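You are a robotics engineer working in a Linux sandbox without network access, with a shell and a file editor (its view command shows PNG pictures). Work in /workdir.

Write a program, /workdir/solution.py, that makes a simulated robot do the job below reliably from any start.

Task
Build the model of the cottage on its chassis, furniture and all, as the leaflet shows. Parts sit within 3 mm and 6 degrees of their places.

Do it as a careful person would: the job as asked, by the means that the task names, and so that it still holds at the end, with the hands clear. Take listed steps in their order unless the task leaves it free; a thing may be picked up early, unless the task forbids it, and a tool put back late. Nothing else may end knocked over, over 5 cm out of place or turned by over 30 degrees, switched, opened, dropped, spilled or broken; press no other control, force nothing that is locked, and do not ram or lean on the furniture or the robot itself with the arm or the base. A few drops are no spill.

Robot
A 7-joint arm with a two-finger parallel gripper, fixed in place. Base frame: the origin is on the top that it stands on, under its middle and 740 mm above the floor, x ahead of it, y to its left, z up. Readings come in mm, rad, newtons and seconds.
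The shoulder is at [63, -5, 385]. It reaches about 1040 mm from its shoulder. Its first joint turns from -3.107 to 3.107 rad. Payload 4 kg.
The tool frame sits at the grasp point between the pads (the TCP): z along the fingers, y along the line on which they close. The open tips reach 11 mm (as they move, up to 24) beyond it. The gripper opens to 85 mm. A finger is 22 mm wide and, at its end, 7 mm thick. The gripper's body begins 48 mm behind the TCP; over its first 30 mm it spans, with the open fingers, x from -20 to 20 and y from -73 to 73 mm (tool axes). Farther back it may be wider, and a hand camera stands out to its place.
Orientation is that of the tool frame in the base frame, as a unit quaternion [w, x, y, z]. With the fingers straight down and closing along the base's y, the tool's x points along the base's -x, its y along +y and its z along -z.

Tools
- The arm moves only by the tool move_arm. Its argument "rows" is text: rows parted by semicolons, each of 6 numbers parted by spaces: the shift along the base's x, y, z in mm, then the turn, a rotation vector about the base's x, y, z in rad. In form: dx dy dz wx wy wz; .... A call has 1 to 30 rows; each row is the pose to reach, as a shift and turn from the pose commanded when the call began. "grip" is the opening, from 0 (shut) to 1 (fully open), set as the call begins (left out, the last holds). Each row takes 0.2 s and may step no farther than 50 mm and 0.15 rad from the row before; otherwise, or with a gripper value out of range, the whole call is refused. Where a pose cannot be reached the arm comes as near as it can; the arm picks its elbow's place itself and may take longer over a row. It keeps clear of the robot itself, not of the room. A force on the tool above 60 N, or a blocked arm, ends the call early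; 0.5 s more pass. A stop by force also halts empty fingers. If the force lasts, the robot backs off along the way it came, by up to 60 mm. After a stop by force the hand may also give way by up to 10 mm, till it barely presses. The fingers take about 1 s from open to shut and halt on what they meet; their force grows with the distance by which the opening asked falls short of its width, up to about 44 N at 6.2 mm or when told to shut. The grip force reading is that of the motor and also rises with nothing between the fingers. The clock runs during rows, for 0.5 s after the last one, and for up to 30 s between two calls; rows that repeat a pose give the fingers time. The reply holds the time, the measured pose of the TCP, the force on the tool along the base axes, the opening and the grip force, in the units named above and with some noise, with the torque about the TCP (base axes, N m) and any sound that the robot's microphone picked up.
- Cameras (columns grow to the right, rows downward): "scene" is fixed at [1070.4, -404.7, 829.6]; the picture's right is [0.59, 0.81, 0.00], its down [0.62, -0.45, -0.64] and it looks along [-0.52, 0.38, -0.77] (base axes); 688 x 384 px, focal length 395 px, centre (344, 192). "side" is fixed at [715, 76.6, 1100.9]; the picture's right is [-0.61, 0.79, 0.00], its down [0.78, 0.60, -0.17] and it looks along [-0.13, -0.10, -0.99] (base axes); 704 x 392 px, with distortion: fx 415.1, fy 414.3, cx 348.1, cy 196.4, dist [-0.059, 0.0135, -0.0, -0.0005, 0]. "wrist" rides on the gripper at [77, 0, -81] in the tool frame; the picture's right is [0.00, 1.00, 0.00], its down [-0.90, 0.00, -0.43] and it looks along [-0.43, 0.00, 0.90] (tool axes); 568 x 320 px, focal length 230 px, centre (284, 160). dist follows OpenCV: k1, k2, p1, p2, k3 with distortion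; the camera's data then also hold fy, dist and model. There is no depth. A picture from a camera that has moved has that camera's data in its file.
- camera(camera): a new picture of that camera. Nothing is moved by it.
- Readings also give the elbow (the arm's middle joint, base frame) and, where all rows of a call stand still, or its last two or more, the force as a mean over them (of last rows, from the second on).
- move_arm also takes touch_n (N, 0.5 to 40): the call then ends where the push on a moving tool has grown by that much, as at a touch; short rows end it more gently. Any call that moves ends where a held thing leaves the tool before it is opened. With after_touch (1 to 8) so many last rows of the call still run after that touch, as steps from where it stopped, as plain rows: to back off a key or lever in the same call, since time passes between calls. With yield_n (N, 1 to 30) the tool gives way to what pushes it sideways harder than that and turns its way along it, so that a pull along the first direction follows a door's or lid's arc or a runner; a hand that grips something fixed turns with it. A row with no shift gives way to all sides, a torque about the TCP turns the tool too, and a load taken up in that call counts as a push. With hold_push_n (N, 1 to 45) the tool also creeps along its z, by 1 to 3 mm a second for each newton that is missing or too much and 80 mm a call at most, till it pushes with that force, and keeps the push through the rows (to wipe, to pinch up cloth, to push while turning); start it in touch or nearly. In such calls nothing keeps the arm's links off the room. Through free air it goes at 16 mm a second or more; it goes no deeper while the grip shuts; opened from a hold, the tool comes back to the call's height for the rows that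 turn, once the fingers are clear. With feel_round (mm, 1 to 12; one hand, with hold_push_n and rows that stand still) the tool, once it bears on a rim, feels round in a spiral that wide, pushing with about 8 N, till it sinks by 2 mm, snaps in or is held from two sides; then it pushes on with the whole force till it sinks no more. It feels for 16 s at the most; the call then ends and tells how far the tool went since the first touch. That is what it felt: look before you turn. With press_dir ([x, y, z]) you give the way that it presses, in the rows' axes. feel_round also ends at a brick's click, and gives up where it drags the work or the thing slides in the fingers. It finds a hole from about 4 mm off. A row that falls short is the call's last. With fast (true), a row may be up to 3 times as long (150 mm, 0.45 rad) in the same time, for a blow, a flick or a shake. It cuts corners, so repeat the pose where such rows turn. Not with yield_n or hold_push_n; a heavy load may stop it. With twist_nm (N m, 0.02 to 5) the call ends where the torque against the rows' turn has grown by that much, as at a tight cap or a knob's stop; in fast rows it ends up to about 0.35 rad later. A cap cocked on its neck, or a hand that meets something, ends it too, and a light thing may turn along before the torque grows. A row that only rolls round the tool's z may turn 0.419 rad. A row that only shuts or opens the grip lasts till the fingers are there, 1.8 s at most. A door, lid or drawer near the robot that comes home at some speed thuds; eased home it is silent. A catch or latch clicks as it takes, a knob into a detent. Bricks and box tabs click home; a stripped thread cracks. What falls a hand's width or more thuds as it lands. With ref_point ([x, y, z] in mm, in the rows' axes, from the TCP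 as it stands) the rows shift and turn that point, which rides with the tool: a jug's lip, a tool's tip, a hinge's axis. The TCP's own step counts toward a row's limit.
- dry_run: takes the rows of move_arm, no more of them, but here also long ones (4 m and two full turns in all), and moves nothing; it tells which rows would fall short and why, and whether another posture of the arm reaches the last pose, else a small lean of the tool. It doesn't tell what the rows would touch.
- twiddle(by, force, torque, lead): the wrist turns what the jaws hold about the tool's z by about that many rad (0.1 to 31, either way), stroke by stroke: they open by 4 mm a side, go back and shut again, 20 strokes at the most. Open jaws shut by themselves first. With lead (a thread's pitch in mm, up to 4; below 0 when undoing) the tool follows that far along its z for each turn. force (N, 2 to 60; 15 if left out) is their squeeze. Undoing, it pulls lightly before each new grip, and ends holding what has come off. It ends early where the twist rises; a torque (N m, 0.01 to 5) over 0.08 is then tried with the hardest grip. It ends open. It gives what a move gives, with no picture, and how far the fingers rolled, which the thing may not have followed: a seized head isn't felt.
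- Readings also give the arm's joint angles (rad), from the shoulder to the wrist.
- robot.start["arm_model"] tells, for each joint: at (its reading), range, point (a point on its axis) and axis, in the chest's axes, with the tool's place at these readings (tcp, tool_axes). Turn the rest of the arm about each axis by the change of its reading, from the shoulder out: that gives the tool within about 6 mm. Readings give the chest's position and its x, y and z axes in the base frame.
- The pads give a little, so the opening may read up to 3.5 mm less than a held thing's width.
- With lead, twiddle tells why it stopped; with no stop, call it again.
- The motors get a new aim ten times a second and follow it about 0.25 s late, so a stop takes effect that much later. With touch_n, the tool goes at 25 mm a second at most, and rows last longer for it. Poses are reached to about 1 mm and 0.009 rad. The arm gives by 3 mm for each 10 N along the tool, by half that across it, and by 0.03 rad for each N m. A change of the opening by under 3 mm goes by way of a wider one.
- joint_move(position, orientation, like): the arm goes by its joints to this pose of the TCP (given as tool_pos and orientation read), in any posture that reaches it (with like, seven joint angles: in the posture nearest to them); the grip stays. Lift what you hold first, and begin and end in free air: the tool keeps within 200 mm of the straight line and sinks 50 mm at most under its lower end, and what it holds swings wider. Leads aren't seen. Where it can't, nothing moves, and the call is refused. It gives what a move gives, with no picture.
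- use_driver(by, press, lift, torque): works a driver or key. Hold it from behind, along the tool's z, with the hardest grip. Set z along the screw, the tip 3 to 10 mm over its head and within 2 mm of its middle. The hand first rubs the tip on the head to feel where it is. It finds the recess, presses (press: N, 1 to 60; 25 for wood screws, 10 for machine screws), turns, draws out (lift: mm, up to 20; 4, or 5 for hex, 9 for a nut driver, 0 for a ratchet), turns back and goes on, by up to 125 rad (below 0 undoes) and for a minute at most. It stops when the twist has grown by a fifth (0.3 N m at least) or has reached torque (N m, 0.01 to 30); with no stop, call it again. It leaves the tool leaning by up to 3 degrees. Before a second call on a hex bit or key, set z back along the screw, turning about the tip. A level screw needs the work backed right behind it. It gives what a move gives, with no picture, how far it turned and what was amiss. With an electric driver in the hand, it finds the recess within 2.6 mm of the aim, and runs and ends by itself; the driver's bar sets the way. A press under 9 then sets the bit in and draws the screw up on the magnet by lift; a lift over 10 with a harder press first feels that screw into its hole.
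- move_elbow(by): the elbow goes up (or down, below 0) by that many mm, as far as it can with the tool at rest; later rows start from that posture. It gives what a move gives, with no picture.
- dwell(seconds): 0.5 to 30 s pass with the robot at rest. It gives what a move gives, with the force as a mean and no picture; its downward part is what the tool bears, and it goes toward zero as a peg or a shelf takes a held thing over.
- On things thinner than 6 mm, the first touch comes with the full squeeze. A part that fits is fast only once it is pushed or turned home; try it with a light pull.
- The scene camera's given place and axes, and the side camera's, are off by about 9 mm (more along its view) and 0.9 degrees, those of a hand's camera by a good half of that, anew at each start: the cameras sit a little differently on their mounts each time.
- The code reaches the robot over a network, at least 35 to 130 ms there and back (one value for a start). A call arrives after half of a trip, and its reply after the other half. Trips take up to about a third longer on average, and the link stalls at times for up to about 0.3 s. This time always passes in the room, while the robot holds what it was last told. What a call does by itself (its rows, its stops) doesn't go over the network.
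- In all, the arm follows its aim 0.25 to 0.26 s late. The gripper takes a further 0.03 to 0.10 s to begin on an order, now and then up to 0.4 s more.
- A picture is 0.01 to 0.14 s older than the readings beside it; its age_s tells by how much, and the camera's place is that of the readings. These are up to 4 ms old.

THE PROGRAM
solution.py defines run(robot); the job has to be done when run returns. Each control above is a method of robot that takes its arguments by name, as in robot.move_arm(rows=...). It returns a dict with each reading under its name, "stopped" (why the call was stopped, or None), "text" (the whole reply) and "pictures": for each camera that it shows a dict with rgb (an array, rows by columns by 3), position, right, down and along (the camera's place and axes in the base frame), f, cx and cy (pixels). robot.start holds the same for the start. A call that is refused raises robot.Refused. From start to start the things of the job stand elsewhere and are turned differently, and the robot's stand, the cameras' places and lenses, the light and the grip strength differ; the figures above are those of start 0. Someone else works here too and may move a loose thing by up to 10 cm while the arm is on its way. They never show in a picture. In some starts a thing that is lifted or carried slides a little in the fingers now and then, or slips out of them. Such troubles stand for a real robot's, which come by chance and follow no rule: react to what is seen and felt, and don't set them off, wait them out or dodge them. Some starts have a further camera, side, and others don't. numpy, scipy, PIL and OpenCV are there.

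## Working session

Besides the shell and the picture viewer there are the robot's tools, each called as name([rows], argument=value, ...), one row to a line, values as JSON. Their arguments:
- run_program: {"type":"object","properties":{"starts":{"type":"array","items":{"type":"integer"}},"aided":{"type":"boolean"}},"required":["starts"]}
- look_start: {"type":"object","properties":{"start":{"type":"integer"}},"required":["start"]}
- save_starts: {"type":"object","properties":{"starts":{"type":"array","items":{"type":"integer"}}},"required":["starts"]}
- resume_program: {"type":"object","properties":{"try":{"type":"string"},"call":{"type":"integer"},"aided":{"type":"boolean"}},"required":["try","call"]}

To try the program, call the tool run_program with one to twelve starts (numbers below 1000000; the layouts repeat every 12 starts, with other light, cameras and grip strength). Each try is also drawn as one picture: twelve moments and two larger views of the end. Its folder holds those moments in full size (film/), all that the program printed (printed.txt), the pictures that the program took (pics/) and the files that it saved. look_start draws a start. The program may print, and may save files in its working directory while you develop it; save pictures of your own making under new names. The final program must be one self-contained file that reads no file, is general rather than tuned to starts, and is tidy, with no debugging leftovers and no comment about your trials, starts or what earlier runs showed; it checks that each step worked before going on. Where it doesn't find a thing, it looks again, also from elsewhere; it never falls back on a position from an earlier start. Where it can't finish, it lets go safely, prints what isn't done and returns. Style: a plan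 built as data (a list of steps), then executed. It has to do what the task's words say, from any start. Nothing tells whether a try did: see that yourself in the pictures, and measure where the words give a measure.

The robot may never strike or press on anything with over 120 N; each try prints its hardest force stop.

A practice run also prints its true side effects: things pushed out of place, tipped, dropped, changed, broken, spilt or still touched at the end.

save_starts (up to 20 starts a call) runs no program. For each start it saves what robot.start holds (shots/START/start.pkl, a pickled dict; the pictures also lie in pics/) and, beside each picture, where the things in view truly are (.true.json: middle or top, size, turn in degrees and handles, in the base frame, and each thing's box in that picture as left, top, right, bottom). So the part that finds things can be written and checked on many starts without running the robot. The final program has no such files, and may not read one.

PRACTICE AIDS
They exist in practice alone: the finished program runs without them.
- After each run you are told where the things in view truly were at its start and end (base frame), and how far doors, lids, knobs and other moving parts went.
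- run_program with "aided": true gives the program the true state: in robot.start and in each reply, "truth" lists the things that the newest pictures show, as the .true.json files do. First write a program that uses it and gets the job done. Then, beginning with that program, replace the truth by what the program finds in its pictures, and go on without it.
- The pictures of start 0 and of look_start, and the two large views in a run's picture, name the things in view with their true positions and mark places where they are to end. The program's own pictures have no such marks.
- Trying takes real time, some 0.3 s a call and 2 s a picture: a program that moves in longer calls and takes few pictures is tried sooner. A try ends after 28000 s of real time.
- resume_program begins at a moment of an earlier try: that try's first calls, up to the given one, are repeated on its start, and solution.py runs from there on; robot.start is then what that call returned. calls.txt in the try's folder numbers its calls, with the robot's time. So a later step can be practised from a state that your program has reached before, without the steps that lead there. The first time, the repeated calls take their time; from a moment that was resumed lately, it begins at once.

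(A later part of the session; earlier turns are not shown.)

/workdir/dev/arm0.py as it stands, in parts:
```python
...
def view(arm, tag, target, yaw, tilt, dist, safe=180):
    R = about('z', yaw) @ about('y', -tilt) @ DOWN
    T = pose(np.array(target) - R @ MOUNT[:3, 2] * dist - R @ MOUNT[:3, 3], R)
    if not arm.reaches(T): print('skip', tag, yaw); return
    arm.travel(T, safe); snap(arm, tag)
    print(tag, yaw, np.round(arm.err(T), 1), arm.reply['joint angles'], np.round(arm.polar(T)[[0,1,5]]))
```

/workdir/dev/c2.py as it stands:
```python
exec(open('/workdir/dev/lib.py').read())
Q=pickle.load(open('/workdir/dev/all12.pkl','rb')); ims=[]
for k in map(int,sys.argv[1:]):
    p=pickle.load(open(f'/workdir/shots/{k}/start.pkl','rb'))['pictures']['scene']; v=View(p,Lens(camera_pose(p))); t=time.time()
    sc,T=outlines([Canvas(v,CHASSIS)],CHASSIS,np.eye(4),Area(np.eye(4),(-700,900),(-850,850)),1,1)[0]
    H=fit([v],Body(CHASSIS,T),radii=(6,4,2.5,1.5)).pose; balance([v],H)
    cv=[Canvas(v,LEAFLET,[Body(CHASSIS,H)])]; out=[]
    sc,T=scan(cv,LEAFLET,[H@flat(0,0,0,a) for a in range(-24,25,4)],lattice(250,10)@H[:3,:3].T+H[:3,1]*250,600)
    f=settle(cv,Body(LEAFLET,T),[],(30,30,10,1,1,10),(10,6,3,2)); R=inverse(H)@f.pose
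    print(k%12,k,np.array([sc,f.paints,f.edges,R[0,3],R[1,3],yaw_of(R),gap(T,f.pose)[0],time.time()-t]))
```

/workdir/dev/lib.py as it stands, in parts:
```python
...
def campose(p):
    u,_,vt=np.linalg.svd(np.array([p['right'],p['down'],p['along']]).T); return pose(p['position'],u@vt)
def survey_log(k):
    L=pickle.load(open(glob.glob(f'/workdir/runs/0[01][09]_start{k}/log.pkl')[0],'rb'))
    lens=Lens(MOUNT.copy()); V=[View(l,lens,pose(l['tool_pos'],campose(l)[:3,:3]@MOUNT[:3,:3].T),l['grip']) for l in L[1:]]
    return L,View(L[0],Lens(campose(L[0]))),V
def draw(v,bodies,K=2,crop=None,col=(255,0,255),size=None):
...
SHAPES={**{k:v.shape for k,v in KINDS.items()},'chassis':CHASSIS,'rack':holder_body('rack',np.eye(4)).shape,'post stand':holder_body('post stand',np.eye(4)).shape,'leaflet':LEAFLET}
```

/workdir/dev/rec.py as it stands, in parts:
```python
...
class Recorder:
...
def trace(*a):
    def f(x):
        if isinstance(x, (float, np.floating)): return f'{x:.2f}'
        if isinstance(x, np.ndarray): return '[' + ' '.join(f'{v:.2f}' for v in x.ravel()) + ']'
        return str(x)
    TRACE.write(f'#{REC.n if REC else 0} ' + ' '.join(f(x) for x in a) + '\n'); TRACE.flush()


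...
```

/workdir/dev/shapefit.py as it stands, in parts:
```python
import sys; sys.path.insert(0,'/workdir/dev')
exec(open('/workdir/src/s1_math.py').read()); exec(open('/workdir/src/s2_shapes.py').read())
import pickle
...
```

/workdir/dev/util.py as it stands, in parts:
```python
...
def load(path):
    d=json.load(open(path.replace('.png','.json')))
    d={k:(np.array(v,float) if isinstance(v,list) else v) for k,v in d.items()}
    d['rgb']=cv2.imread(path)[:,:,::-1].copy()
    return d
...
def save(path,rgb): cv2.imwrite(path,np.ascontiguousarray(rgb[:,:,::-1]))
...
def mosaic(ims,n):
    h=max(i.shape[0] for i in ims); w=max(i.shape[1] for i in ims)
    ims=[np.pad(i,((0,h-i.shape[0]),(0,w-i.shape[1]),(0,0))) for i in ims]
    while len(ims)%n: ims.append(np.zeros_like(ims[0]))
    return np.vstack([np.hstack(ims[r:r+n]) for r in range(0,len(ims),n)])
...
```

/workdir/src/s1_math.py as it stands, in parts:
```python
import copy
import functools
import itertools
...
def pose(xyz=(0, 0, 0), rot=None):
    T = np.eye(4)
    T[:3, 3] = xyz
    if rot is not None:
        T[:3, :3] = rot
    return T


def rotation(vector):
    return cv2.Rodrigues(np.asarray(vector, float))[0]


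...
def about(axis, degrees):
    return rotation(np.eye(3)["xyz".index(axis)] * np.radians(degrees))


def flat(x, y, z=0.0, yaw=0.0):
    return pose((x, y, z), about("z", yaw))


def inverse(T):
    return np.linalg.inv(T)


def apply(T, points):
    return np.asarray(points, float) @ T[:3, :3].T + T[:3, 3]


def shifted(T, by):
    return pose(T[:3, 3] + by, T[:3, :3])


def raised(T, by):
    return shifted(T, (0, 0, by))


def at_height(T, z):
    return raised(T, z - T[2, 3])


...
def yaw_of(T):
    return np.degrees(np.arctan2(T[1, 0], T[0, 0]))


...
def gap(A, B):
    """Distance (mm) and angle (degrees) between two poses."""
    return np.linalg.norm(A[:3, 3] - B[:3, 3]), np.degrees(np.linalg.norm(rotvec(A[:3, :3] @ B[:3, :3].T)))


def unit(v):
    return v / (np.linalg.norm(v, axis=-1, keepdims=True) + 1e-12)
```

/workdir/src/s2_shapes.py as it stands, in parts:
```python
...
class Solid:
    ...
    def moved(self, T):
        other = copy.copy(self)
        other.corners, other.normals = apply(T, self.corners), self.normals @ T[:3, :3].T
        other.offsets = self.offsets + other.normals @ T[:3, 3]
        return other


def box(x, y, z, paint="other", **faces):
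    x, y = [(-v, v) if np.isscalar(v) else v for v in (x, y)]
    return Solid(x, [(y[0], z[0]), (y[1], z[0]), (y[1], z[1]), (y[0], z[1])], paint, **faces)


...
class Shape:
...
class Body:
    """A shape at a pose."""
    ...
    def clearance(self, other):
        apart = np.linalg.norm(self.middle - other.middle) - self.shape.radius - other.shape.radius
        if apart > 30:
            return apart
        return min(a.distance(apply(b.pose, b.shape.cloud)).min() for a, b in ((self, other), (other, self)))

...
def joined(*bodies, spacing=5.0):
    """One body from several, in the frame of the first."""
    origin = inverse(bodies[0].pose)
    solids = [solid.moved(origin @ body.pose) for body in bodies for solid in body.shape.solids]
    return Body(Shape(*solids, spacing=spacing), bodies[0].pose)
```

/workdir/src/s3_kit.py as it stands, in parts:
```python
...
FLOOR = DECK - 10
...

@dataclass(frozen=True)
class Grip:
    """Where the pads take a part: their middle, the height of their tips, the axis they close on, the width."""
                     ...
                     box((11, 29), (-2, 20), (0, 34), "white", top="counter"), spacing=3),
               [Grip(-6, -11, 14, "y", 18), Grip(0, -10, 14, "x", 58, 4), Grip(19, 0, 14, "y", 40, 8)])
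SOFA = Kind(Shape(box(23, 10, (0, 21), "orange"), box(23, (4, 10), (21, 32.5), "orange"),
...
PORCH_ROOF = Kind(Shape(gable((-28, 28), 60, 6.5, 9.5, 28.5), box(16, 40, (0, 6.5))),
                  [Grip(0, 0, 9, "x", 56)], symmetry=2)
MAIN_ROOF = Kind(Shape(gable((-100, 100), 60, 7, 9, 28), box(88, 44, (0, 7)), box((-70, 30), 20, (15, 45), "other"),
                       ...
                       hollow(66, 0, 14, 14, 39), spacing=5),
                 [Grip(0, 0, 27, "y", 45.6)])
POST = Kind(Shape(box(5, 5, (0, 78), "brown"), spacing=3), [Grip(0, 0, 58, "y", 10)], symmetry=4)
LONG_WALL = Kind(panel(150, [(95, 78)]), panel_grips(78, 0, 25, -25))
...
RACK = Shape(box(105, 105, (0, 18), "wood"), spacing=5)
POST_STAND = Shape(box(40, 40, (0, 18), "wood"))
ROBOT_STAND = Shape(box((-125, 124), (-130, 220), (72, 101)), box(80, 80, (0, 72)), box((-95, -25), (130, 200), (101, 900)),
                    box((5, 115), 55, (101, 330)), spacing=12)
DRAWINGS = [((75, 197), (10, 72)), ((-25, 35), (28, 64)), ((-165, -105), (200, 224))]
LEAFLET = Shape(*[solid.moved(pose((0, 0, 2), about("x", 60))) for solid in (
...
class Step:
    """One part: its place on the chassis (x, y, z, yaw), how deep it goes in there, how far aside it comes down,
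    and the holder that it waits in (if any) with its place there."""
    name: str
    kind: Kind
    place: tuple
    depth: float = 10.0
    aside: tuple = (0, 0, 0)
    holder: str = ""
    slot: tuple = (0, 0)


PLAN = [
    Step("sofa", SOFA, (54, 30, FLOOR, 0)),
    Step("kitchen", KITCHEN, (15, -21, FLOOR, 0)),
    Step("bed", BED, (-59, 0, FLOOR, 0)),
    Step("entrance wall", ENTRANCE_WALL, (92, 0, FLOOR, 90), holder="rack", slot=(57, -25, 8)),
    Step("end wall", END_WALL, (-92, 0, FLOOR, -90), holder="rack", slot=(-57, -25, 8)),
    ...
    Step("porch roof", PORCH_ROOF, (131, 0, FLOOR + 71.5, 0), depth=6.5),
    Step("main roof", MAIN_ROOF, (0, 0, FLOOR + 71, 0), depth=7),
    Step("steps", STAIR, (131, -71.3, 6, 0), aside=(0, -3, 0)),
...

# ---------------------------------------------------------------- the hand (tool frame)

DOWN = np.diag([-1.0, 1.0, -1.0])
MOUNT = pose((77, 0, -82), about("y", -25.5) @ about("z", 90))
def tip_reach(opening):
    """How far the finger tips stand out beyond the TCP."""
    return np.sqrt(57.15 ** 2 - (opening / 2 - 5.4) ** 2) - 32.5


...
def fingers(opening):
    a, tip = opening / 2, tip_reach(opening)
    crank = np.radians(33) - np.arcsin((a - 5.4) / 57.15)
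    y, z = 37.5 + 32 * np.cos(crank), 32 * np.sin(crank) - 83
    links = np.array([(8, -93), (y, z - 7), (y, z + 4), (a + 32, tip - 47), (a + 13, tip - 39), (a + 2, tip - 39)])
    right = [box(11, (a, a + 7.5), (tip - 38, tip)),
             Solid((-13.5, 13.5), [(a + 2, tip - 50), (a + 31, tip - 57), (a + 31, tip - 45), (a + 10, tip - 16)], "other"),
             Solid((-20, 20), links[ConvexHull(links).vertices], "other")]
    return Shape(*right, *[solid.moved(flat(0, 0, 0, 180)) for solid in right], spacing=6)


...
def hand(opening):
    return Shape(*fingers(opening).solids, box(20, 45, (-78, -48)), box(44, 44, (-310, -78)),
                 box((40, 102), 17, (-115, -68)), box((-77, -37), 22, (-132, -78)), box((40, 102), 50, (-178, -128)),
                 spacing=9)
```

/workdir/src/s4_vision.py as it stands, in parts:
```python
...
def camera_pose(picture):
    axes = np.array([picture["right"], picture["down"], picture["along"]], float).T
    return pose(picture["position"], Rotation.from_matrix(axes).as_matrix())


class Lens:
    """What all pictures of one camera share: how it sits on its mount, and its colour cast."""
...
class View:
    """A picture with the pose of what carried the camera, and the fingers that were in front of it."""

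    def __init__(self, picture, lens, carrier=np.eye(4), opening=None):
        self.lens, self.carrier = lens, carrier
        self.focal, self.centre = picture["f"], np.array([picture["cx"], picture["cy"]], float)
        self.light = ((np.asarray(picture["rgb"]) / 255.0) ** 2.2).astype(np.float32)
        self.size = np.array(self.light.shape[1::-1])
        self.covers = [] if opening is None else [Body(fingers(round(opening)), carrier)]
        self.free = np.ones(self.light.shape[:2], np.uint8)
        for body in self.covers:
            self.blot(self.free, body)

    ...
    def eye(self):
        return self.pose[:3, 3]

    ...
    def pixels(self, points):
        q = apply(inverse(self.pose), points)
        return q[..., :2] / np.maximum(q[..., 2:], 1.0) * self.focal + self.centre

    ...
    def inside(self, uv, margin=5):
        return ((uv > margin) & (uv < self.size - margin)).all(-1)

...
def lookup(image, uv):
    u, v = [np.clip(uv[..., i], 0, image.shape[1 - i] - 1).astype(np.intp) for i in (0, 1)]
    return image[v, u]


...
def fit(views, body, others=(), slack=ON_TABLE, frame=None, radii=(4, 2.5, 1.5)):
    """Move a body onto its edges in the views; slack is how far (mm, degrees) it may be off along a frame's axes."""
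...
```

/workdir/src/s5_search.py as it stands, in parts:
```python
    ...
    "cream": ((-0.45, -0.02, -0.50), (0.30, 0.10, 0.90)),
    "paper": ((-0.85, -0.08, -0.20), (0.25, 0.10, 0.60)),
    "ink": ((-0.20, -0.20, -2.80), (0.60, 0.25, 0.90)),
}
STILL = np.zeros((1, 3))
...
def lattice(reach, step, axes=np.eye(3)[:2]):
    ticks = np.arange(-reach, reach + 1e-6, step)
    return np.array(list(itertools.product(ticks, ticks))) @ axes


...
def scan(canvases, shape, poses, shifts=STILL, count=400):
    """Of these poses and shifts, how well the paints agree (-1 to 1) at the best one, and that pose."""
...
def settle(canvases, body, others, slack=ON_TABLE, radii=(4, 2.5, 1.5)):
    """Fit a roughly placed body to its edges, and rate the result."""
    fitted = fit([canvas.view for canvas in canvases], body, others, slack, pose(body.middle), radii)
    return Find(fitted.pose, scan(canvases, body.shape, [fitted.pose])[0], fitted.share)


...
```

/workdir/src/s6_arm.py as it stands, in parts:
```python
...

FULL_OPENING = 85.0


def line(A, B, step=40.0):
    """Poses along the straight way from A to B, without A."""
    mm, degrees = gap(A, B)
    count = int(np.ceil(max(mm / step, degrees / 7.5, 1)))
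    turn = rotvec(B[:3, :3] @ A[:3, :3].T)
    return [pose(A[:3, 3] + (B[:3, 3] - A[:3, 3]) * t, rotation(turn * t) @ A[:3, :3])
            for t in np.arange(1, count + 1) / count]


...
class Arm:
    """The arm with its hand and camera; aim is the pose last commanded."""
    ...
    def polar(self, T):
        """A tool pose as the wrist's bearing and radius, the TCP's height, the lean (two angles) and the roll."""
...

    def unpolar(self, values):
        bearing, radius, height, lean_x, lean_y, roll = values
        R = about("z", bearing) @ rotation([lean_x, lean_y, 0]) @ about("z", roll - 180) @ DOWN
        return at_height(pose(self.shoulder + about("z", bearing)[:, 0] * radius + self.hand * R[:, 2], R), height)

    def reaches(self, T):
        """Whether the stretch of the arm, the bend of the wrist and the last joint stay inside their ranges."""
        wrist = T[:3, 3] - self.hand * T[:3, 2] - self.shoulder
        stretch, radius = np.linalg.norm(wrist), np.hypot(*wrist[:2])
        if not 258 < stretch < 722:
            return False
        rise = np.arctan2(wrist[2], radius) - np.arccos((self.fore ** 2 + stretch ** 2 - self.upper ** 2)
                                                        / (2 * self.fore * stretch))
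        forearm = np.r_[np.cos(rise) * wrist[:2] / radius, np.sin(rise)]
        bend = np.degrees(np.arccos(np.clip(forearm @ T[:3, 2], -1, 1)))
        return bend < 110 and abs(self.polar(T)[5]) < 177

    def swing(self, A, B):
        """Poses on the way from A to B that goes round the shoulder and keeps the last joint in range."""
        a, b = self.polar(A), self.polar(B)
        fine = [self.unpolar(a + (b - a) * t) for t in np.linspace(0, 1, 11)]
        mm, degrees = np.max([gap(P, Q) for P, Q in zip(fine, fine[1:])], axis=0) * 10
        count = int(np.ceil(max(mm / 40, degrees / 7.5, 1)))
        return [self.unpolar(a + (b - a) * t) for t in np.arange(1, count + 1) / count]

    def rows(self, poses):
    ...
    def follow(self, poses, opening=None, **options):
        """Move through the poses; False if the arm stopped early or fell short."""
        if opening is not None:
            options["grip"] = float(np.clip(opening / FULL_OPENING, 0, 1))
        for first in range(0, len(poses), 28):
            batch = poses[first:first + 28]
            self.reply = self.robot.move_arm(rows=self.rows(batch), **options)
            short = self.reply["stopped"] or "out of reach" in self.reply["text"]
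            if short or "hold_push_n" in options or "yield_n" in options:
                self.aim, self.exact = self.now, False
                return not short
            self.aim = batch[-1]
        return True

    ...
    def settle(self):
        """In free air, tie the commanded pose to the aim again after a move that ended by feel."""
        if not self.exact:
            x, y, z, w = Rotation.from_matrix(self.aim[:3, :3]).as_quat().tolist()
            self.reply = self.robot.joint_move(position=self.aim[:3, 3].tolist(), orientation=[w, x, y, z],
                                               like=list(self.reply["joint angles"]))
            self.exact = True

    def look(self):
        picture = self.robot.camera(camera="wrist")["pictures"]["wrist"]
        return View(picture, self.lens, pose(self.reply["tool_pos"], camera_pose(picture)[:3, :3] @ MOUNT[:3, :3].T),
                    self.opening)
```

```bash
cd /workdir; python - <<'EOF'
p='src/s3_kit.py'; s=open(p).read()
old=s[s.index('DRAWINGS = ['):s.index('@dataclass(frozen=True)\nclass Step')]
s=s.replace(old,'''PAGE = pose((0, 0, 2), about("x", 60))
LEAFLET = Shape(box(211, (0, 299), (-2, 0)).moved(PAGE), box((75, 197), (10, 72), (0, 0.1), "dark").moved(PAGE), spacing=8)
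# The print on the leaflet's page, as blots: middle, half width, half height, darkness.
BLOTS = [(-80, 279, 125, 10, 1.0), (-132, 213, 52, 22, 1.8), (2, 212, 42, 22, 1.0), (138, 205, 34, 20, 0.8),
         (-134, 124, 32, 26, 1.3), (2, 124, 40, 24, 1.0), (138, 124, 32, 26, 1.4),
         (-134, 38, 34, 24, 1.0), (2, 45, 48, 30, 2.4), (136, 41, 68, 34, 2.8)]


''')
open(p,'w').write(s)
p='src/s5_search.py'; s=open(p).read()
s=s.replace('''    "paper": ((-0.85, -0.08, -0.20), (0.25, 0.10, 0.60)),
    "ink": ((-0.20, -0.20, -2.80), (0.60, 0.25, 0.90)),
''','')
s+='''

def match_print(view, poses, shifts):
    """Of these poses and shifts of the leaflet, how well its print correlates with the view at best, and where."""
    x, y = [grid.ravel() for grid in np.meshgrid(np.arange(-204, 205, 12.0), np.arange(6, 295, 12.0))]
    model = -sum(dark * np.exp(-(((x - u) / a) ** 2 + ((y - v) / b) ** 2) ** 2) for u, v, a, b, dark in BLOTS)
    model = unit(model - model.mean())
    brightness = cv2.GaussianBlur(np.log(view.light[..., 1] + 0.01), (0, 0), 1.5)
    results = []
    for T in poses:
        seen = lookup(brightness, view.pixels(apply(T @ PAGE, np.c_[x, y, 0 * x]) + shifts[:, None]))
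        scores = unit(seen - seen.mean(1, keepdims=True)) @ model
        results.append((scores.max(), shifted(T, shifts[scores.argmax()])))
    return max(results, key=lambda result: result[0])
'''
open(p,'w').write(s)
p='dev/c2.py'; s=open(p).read()
s=s.replace("sc,T=scan(cv,LEAFLET,[H@flat(0,0,0,a) for a in range(-24,25,4)],lattice(250,10)@H[:3,:3].T+H[:3,1]*250,600)","sc,T=match_print(v,[H@flat(0,250,0,a) for a in range(-30,31,6)],lattice(300,15)); sc,T=match_print(v,[T@flat(0,0,0,a) for a in range(-6,7,2)],lattice(30,5))")
s=s.replace("f=settle(cv,Body(LEAFLET,T),[],(30,30,10,1,1,10),(10,6,3,2)); R=inverse(H)@f.pose","f=fit([v],Body(LEAFLET,T),radii=(6,3,2)); R=inverse(H)@T").replace("f.paints,f.edges","f.share")
open(p,'w').write(s)
EOF
export OMP_NUM_THREADS=1 OPENBLAS_NUM_THREADS=1; (python dev/c2.py $(seq 0 15) > /tmp/o1 2>&1 & python dev/c2.py $(seq 16 31) >/tmp/o2 2>&1; wait); cat /tmp/o1 /tmp/o2 | grep -v -i warn | sort -n | paste - - 
```

```text
0 0 [  0.88   0.62  29.66 188.8   -8.     4.66   4.07]	0 12 [  0.84   0.61  13.27 193.22  -8.     8.49   5.5 ]
0 24 [  0.56   0.22 169.7  249.53  28.     5.94   5.01]	1 1 [  0.87   0.57  44.74 160.99 -12.    10.25   3.86]
1 13 [  0.84   0.33  62.78 143.42 -10.     6.72   5.36]	1 25 [  0.88   0.66  58.59 153.6  -14.     4.62   4.96]
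2 14 [  0.83   0.57  13.83 160.93  -6.     7.07   5.63]	2 2 [  0.5    0.32 209.55 451.03  -8.    11.46   3.9 ]
2 26 [  0.86   0.68  14.18 153.96  -6.     3.3    5.92]	3 15 [  0.86   0.5  -40.57 185.35   4.     6.43   6.06]
3 27 [  0.88   0.62 -65.1  190.11   2.    10.89   5.29]	3 3 [  0.73   0.56 -50.56 185.44   4.     3.55   4.86]
4 16 [  0.84   0.68 139.17 117.59  -8.     4.16   4.45]	4 28 [  0.87   0.55 139.47 122.43  -8.     6.69   4.99]
4 4 [  0.87   0.74 148.53 116.07  -8.     2.57   5.1 ]	5 17 [  0.89   0.55 129.56 203.75   4.     4.03   3.7 ]
5 29 [  0.87   0.59 130.09 210.3    4.     5.99   5.56]	5 5 [  0.87   0.58 129.49 208.37   4.     6.56   5.41]
6 18 [  0.85   0.46  60.94 194.45 -14.     6.14   4.03]	6 30 [  0.85   0.55  59.35 187.33 -12.     4.01   5.43]
6 6 [  0.7    0.46  71.84 195.56 -14.     2.58   4.58]	7 19 [  0.88   0.62  61.21 141.01  -2.     3.62   5.01]
7 31 [  0.86   0.54  72.6  149.73  -2.     9.37   4.93]	7 7 [  0.81   0.4   57.7  133.08  -4.     6.9    5.05]
8 20 [  0.9    0.69  54.74 174.81   4.     8.5    4.7 ]	8 8 [  0.89   0.56  50.79 170.5    4.    12.25   4.74]
9 21 [  0.62   0.48 -54.76 142.29  -8.     2.47   4.31]	9 9 [  0.88   0.73 -49.5  147.04  -8.     2.97   5.25]
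10 10 [  0.88   0.66 -69.9  146.37  -2.     6.15   5.43]	10 22 [  0.53   0.19  44.59 449.09  12.    13.81   4.93]
11 11 [  0.86   0.51 -50.45 200.45  -4.     6.52   5.5 ]	11 23 [  0.86   0.36 -49.92 194.93  -2.     5.72   5.1 ]
```

```bash
cd /workdir; python - <<'EOF'
exec(open('/workdir/dev/lib.py').read())
ims=[]
for k in (2,22,24,21):
    s=pickle.load(open(f'/workdir/shots/{k}/start.pkl','rb')); ims.append(cv2.resize(np.array(s['pictures']['scene']['rgb']),(516,288),interpolation=cv2.INTER_AREA))
save('/tmp/a.png',mosaic(ims,2))
print(json.dumps(json.load(open('/workdir/shots/12/pics/000_scene.true.json')))[:700]) if (json:=__import__('json')) else 0
EOF
```

```text
{"time_s": 0.0, "things": [{"name": "model chassis", "centre": [465.0, -106.0, 23.0], "size": [330.0, 168.0, 46.0], "yaw": 136.0, "tilt": 0, "foot_top_z": [0.0, 46.0], "box": [314, 151, 454, 250]}, {"name": "long wall", "centre": [650.0, -383.0, 48.0], "size": [190.0, 6.0, 78.0], "yaw": 144.0, "tilt": 0, "foot_top_z": [9.0, 87.0], "box": [300, 95, 349, 139]}, {"name": "notched wall", "centre": [682.0, -338.0, 48.0], "size": [190.0, 6.0, 78.0], "yaw": 144.0, "tilt": 0, "foot_top_z": [9.0, 87.0], "box": [287, 102, 335, 147]}, {"name": "end wall", "centre": [760.0, -328.0, 48.0], "size": [89.0, 6.0, 78.0], "yaw": 144.0, "tilt": 0, "foot_top_z": [9.0, 87.0], "box": [271, 108, 294, 140]}, {"name"
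```

View /tmp/a.png

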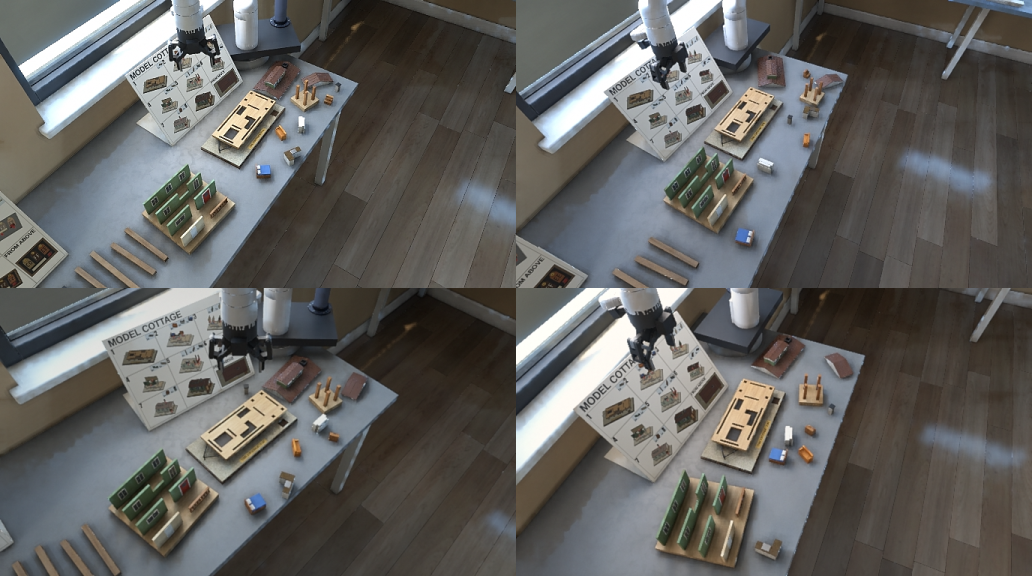

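```bash
cd /workdir; python - <<'EOF'
p='src/s5_search.py'; s=open(p).read()
old=s[s.index("    model = unit(model - model.mean())"):]
s=s.replace(old,'''    brightness = cv2.GaussianBlur(np.log(view.light[..., 1] + 0.01), (0, 0), 1.5)
    results = []
    for T in poses:
        uv = view.pixels(apply(T @ PAGE, np.c_[x, y, 0 * x]) + shifts[:, None])
        shown = view.inside(uv) & (lookup(view.free, uv) > 0)
        seen, meant = [unit((values - (values * shown).sum(1, keepdims=True) / (shown.sum(1, keepdims=True) + 1e-6)) * shown)
                       for values in (lookup(brightness, uv), model)]
        scores = (seen * meant).sum(1) * np.minimum(shown.mean(1) / 0.7, 1)
        results.append((scores.max(), shifted(T, shifts[scores.argmax()])))
    return max(results, key=lambda result: result[0])


def resting_poses(shape):
    """The poses in which a shape can lie on the table."""
    planes = np.unique(ConvexHull(shape.corners - shape.middle).equations.round(3) + 0.0, axis=0)
    rests = []
    for *normal, offset in planes:
        exits = -planes[:, 3] / np.maximum(planes[:, :3] @ normal, 1e-6)
        if np.sort(exits)[1] > -offset * 1.005:
            R = Rotation.align_vectors([[0, 0, -1]], [normal])[0].as_matrix()
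            rests.append(pose((0, 0, -(shape.corners @ R[2]).min()), R))
    return rests
''')
open(p,'w').write(s)

p='src/s4_vision.py'; s=open(p).read()
s=s.replace('''    """A picture with the pose of what carried the camera, and the fingers that were in front of it."""

    def __init__(self, picture, lens, carrier=np.eye(4), opening=None):
        self.lens, self.carrier = lens, carrier''','''    """A picture with the pose of what carried the camera, and the parts of the robot that were in front of it."""

    def __init__(self, picture, lens, carrier, covers):
        self.lens, self.carrier, self.covers = lens, carrier, covers''')
s=s.replace('''        self.covers = [] if opening is None else [Body(fingers(round(opening)), carrier)]
''','')
open(p,'w').write(s)

p='src/s6_arm.py'; s=open(p).read()
old=s[s.index("    def look(self):"):]
s=s.replace(old,'''    def look(self):
        picture = self.robot.camera(camera="wrist")["pictures"]["wrist"]
        carrier = pose(self.reply["tool_pos"], camera_pose(picture)[:3, :3] @ MOUNT[:3, :3].T)
        return View(picture, self.lens, carrier, [Body(fingers(round(self.opening)), carrier)])

    def look_from_outside(self):
        picture = self.robot.camera(camera="scene")["pictures"]["scene"]
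        return View(picture, Lens(camera_pose(picture)), np.eye(4), [Body(hand(round(self.opening)), self.now)])
''')
s=s.replace(''' and abs(self.polar(T)[5]) < 177''','')
s=s.replace('''"""Whether the stretch of the arm, the bend of the wrist and the last joint stay inside their ranges."""''','''"""Whether the stretch of the arm and the bend of the wrist stay inside their ranges."""''')
s=s.replace("if not 258 < stretch < 722:","if not STRETCH[0] < stretch < STRETCH[1]:")
s=s.replace("FULL_OPENING = 85.0\n","FULL_OPENING = 85.0\nSTRETCH = (256.0, 724.0)\n")
s=s.replace('''        R = about("z", bearing) @ rotation([lean_x, lean_y, 0]) @ about("z", roll - 180) @ DOWN
''','''        R = about("z", bearing) @ rotation([lean_x, lean_y, 0]) @ about("z", roll - 180) @ DOWN
        level = height - self.hand * R[2, 2] - self.shoulder[2]
        radius = np.clip(radius, *np.sqrt(np.maximum(np.square(STRETCH) - level ** 2, 150 ** 2)))
''')
s=s.replace('''    def unpolar(self, values):
''','''    def unpolar(self, values):
        """The tool pose for such values, drawn in or pushed out to where the wrist can be."""
''')
s=s.replace('''        return [self.unpolar(a + (b - a) * t) for t in np.arange(1, count + 1) / count]
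''','''        return [self.unpolar(a + (b - a) * t) for t in np.arange(1, count) / count] + [B]

    def lifted(self, T, height):
        return T if T[2, 3] >= height else self.unpolar(self.polar(at_height(T, height)))
''')
s=s.replace('''        for first in range(0, len(poses), 28):
''','''        poses = [T for A, B in zip([self.aim, *poses], poses) for T in line(A, B, 48, 8.4)]
        for first in range(0, len(poses), 28):
''')
s=s.replace("def line(A, B, step=40.0):","def line(A, B, step=40.0, turning=7.5):").replace("max(mm / step, degrees / 7.5, 1)","max(mm / step, degrees / turning, 1)")
s=s.replace('''            self.reply = self.robot.joint_move(position=self.aim[:3, 3].tolist(), orientation=[w, x, y, z],
                                               like=list(self.reply["joint angles"]))
            self.exact = True
''','''            with contextlib.suppress(self.robot.Refused):
                self.reply = self.robot.joint_move(position=self.aim[:3, 3].tolist(), orientation=[w, x, y, z],
                                                   like=list(self.reply["joint angles"]))
                self.exact = True
''')
s=s.replace('''            short = self.reply["stopped"] or "out of reach" in self.reply["text"]
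''','''            short = self.reply["stopped"] or "out of reach" in self.reply["text"]
            if short and not {"touch_n", "feel_round"} & set(options): trace("SHORT", self.reply["text"].split("\\n")[-1])  # dev
''')
open(p,'w').write(s)

p='src/s1_math.py'; s=open(p).read()
s=s.replace("import copy\n","import contextlib\nimport copy\n").replace("ConvexHull\n","ConvexHull\n",1)
open(p,'w').write(s)

p='src/s3_kit.py'; s=open(p).read()
s=s.replace('[Grip(0, 0, 58, "y", 10)]','[Grip(0, 0, 58, "y", 10), Grip(4, 0, 58, "y", 10, 2), Grip(-4, 0, 58, "y", 10, 2)]')
s=s.replace('[Grip(0, 0, 9, "x", 56)]','[Grip(0, y, 9, "x", 55, abs(y) / 4) for y in (0, 18, -18)]')
s=s.replace('[Grip(0, 0, 27, "y", 45.6)]','[Grip(x, 0, 27, "y", 44, abs(x) / 5) for x in (0, 15, -20, -40)]')
s=s.replace('Grip(0, -10, 14, "x", 58, 4)','Grip(0, -10, 14, "x", 59.5, 4)')
s=s.replace('''    and the holder that it waits in (if any) with its place there."""''','''    from where the hand looks past it, and the holder that it waits in (if any) with its place there."""''')
s=s.replace('''    aside: tuple = (0, 0, 0)
''','''    aside: tuple = (0, 0, 0)
    peek: tuple = (0, 0, 0)
''').replace("(0, 0, FLOOR + 71, 0), depth=7)","(0, 0, FLOOR + 71, 0), depth=7, peek=(0, -130, 0))")
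s=s.replace('''

# ---------------------------------------------------------------- the hand''','''
HOLDERS = {"rack": (RACK, 1), "post stand": (POST_STAND, 4)}
SEARCH_ORDER = ["rack", "main roof", "post stand", "porch roof", "bed", "sofa", "steps", "window", "kitchen", "chimney"]


# ---------------------------------------------------------------- the hand''').replace("]\n\nHOLDERS","]\nHOLDERS")
open(p,'w').write(s)

p='dev/lib.py'; s=open(p).read()
s=s.replace("V=[View(l,lens,pose(l['tool_pos'],campose(l)[:3,:3]@MOUNT[:3,:3].T),l['grip']) for l in L[1:]]","V=[wview(l,lens,l['tool_pos'],l['grip']) for l in L[1:]]").replace("View(L[0],Lens(campose(L[0])))","View(L[0],Lens(campose(L[0])),np.eye(4),[])")
s=s.replace("def survey_log(k):","def trace(*a): pass\ndef wview(p,lens,pos,grip):\n    c=pose(pos,campose(p)[:3,:3]@MOUNT[:3,:3].T); return View(p,lens,c,[Body(fingers(round(grip)),c)])\ndef survey_log(k):")
open(p,'w').write(s)
EOF
cat > src/s7_site.py <<'EOF'

# ---------------------------------------------------------------- what stands on the table, and ways to take it

HOVER = 70.0
FREE = 15.0


@dataclass(eq=False)
class Thing:
    """Something on the table, with the parts that stand in it (by name, as bodies in its frame)."""
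    shape: Shape
    pose: np.ndarray
    symmetry: int = 1
    riders: dict = field(default_factory=dict)

    def rider(self, name):
        return Body(self.riders[name].shape, self.pose @ self.riders[name].pose)

    def pieces(self, *without):
        return [Body(self.shape, self.pose)] + [self.rider(name) for name in self.riders if name not in without]

    def whole(self):
        return joined(*self.pieces()) if self.riders else Body(self.shape, self.pose)


def room(movers, bodies):
    """The least clearance between any of the moving bodies and the table or any other body."""
    lowest = min(apply(mover.pose, mover.shape.corners)[:, 2].min() for mover in movers)
    return min([lowest] + [mover.clearance(body) for mover in movers for body in bodies])


def backed(T, by):
    return shifted(T, -by * T[:3, 2])


def turned(T, degrees, centre):
    """The pose turned round the upright through a point."""
    return flat(*centre[:2], 0, degrees) @ pose((-centre[0], -centre[1], 0)) @ T


def twins(T, symmetry):
    """The poses in which a part looks as it does in this one."""
    return [T @ flat(0, 0, 0, yaw) for yaw in range(0, 360, 360 // symmetry)]


@dataclass(eq=False)
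class Hold:
    """A way to hold a part: the tool's pose in the part's frame, the width between the pads, and the angle by
    which the closing fingers turn the part where it lies."""
    tool: np.ndarray
    width: float
    skew: float
    cost: float

    @property
    def wide(self):
        return int(min(self.width + 16 + abs(self.skew), FULL_OPENING))

    @property
    def loose(self):
        return int(self.width + 6)

    def aligned(self, part):
        return turned(part.pose, self.skew, part.middle)

    def grasp(self, part):
        return self.aligned(part) @ self.tool


def holds(kind, skews):
    """The holds on a part, with the tool upright or leaning round the line on which the pads close."""
    for grip, flip, lean, skew in itertools.product(kind.grips, (0, 180), range(-60, 61, 5), skews):
        R = about("z", flip + 90 * (grip.axis == "x")) @ about("y", lean) @ DOWN
        tips = np.array([grip.x, grip.y, grip.tips + 11 * abs(np.sin(np.radians(lean)))]) + 8 * R[:, 2] * (1, 1, 0)
        for twin in twins(np.eye(4), 4)[:1 + (kind.symmetry == 4)]:
            yield Hold(twin @ pose(tips - R[:, 2] * tip_reach(grip.width), R), grip.width, skew,
                       grip.cost + 0.4 * abs(lean) + 0.6 * abs(skew))


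@dataclass(eq=False)
class Carry:
    """How a part gets from where it lies to a goal: the hold, the shift that frees it for the lift, its end pose."""
    hold: Hold
    dodge: np.ndarray
    goal: np.ndarray
    cost: float


def way_out(arm, part, hold, bodies):
    """The shortest level shift after which the held part can be lifted straight up, or None."""
    for dodge in sorted(lattice(75, 15), key=np.linalg.norm):
        poses = [shifted(raised(hold.aligned(part), rise), dodge * share)
                 for rise, share in ((60, 1), (40, 1), (FREE + 8, 1), (FREE + 4, 0.5), (85, 1), (110, 1))]
        if all(arm.reaches(T @ hold.tool) for T in poses[:-2]) and all(
                room([Body(part.shape, T), Body(hand(int(hold.width)), T @ hold.tool)], bodies) > 3 for T in poses):
            return dodge
    return None


def plan_carry(arm, kind, part, goals, bodies, skews=(0,), limit=np.inf):
    """The cheapest way to bring a part to one of the goal poses with the hand in reach and clear, or None."""
    best = None
    for hold in sorted(holds(kind, skews), key=lambda hold: hold.cost):
        if hold.cost >= limit:
            break
        grasp = hold.grasp(part)
        if not (arm.reaches(grasp) and arm.reaches(backed(grasp, HOVER))):
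            continue
        ends = [goal for goal in goals if all(arm.reaches(raised(goal @ hold.tool, rise)) for rise in (0, 45, 90))]
        spare = min(room([Body(hand(hold.wide), backed(grasp, by))], [part, *bodies])
                    for by in (0, 25, HOVER)) if ends else 0
        for goal in ends if spare > 2 else ():
            release = goal @ hold.tool
            least = min(spare, *[room([Body(hand(hold.loose), T)], bodies)
                                 for T in (release, raised(release, 30), backed(release, 30), backed(release, HOVER))])
            rolls = np.array([arm.polar(T)[5] for T in (arm.aim, grasp, release)])
            cost = (hold.cost + 3 * max(6 - least, 0) + 0.004 * np.abs(np.diff(rolls)).sum()
                    + 0.3 * (np.abs(rolls[1:]) - 160).clip(0).sum())
            dodge = way_out(arm, part, hold, bodies) if least > 1.5 and cost < limit else None
            if dodge is not None and cost + 0.2 * np.linalg.norm(dodge) < limit:
                limit = cost + 0.2 * np.linalg.norm(dodge)
                best = Carry(hold, dodge, goal, limit)
    return best


def plan_relay(arm, kind, part, goals, bodies, table):
    """A carry to a free spot on the table from which the part is easy to bring to one of the goals, or None."""
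    hull = ConvexHull(table).equations
    margin = min(20, (kind.shape.high - kind.shape.low)[:2].min() / 2)
    spots = [part.middle * (1, 1, 0) + shift for shift in sorted(lattice(450, 30), key=np.linalg.norm)]
    spots = [spot for spot in spots if (hull[:, :2] @ spot[:2] + hull[:, 2]).max() < -margin
             and 300 < np.linalg.norm((spot - arm.shoulder)[:2]) < 700]
    tried = 0
    for spot in spots:
        stops = [flat(*spot[:2], 0, yaw_of(part.pose) + turn) for turn in (0, 30, -30, 60, -60, 90, -90, 135, -135, 180)]
        stops = (T for T in stops if room([Body(part.shape, raised(T, 30))], []) > 0
                 and all(Body(part.shape, T).clearance(body) > 18 for body in bodies))
        stops = [T for T in stops if plan_carry(arm, kind, Body(part.shape, T), goals, bodies, limit=25)]
        carry = stops and plan_carry(arm, kind, part, stops, bodies, (0, 12, -12, 24, -24))
        tried += bool(stops)
        if carry or tried > 5:
            return carry or None
    return None
EOF
cat > dev/g2.py <<'EOF'
exec(open('/workdir/dev/lib.py').read())
class R: start=pickle.load(open('/workdir/shots/0/start.pkl','rb'))
arm=Arm(R)
Q=pickle.load(open('/workdir/dev/all12.pkl','rb'))
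LF=[(20,190,-8),(55,153,-12),(14,157,-6),(-50,186,4),(142,118,-8),(130,207,4),(62,192,-13),(64,141,-2),(53,172,4),(-52,145,-8),(-70,146,-2),(-50,198,-3)]
for k in map(int,sys.argv[1:]):
    F=Q[k]; H=F['chassis']; s=f'{k}:'; t=time.time()
    things={n:Thing({'rack':RACK,'post stand':POST_STAND}.get(n,SHAPES[n]),T) for n,T in F.items()}
    table=np.vstack([apply(t_.pose,t_.shape.corners)[:,:2] for t_ in things.values()])
    things['robot']=Thing(ROBOT_STAND,np.eye(4)); things['leaflet']=Thing(LEAFLET,H@flat(*LF[k][:2],0,LF[k][2]))
    for st in PLAN:
        if st.holder: things[st.holder].riders[st.name]=Body(st.kind.shape,flat(*st.slot))
    for st in PLAN:
        if st.holder: part=things[st.holder].rider(st.name); del things[st.holder].riders[st.name]
        else: part=things.pop(st.name).whole()
        B=[b for n,t_ in things.items() for b in t_.pieces()]; G=twins(H@flat(*st.place),st.kind.symmetry)
        c=plan_carry(arm,st.kind,part,G,B); tag=''
        if c is None: t1=time.time(); c=plan_relay(arm,st.kind,part,G,B,table); tag=f' RELAY({time.time()-t1:.0f}s)'
        if c is None: s+=f' | {st.name} NONE'
        else:
            lean=np.degrees(np.arccos(-c.hold.tool[2,2]))
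            if tag: tag+=f' skew{c.hold.skew} to {(inverse(H)@c.goal)[:2,3].round()} moved {np.round(gap(c.goal,part.pose))}'
            if lean>21 or c.cost>16 or tag: s+=f' | {st.name}{tag} l{lean:.0f} w{c.hold.width} c{c.cost:.0f} {c.dodge[:2] if c.dodge.any() else ""}'
        things['chassis'].riders[st.name]=Body(st.kind.shape,flat(*st.place))
    print(s,round(time.time()-t))
EOF
export OMP_NUM_THREADS=1 OPENBLAS_NUM_THREADS=1; (python dev/g2.py $(seq 0 5) > /tmp/o1 2>&1 & python dev/g2.py $(seq 6 11) >/tmp/o2 2>&1; wait); cat /tmp/o1 /tmp/o2
```

```text
0: | main roof l25 w44 c16 [30.  0.] | chimney l25 w17 c10  16
1: | bed l20 w48 c20  | main roof RELAY(51s) skew12 to [ 415. -225.] moved [242.  30.] l30 w44 c32 [ 60. -15.] 85
2: | partition l25 w6 c11  | main roof l30 w44 c25 [45. 15.] 17
3: | main roof l35 w44 c14  12
4: | porch roof RELAY(2s) skew-24 to [  81. -154.] moved [330.  30.] l40 w55 c35  13
5: | sofa RELAY(4s) skew24 to [285. -57.] moved [192.   0.] l35 w46 c39  | porch roof l40 w55 c30  | steps l30 w28 c20  13
6: | main roof l25 w44 c18 [30. 15.] | steps l60 w28 c40 [ 15. -15.] 18
7: | main roof l35 w44 c25 [  0. -15.] 23
8: | partition l25 w6 c11  | main roof l25 w44 c11  | steps RELAY(15s) skew0 to [ 184. -153.] moved [ 0. 30.] l0 w28 c0  33
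9: | kitchen l20 w59.5 c18  | main roof RELAY(2s) skew0 to [ 339. -189.] moved [180.  60.] l40 w44 c19 [15.  0.] 20
10: | bed l25 w48 c22  | main roof l25 w44 c10  12
11: | main roof l30 w44 c12  15
```

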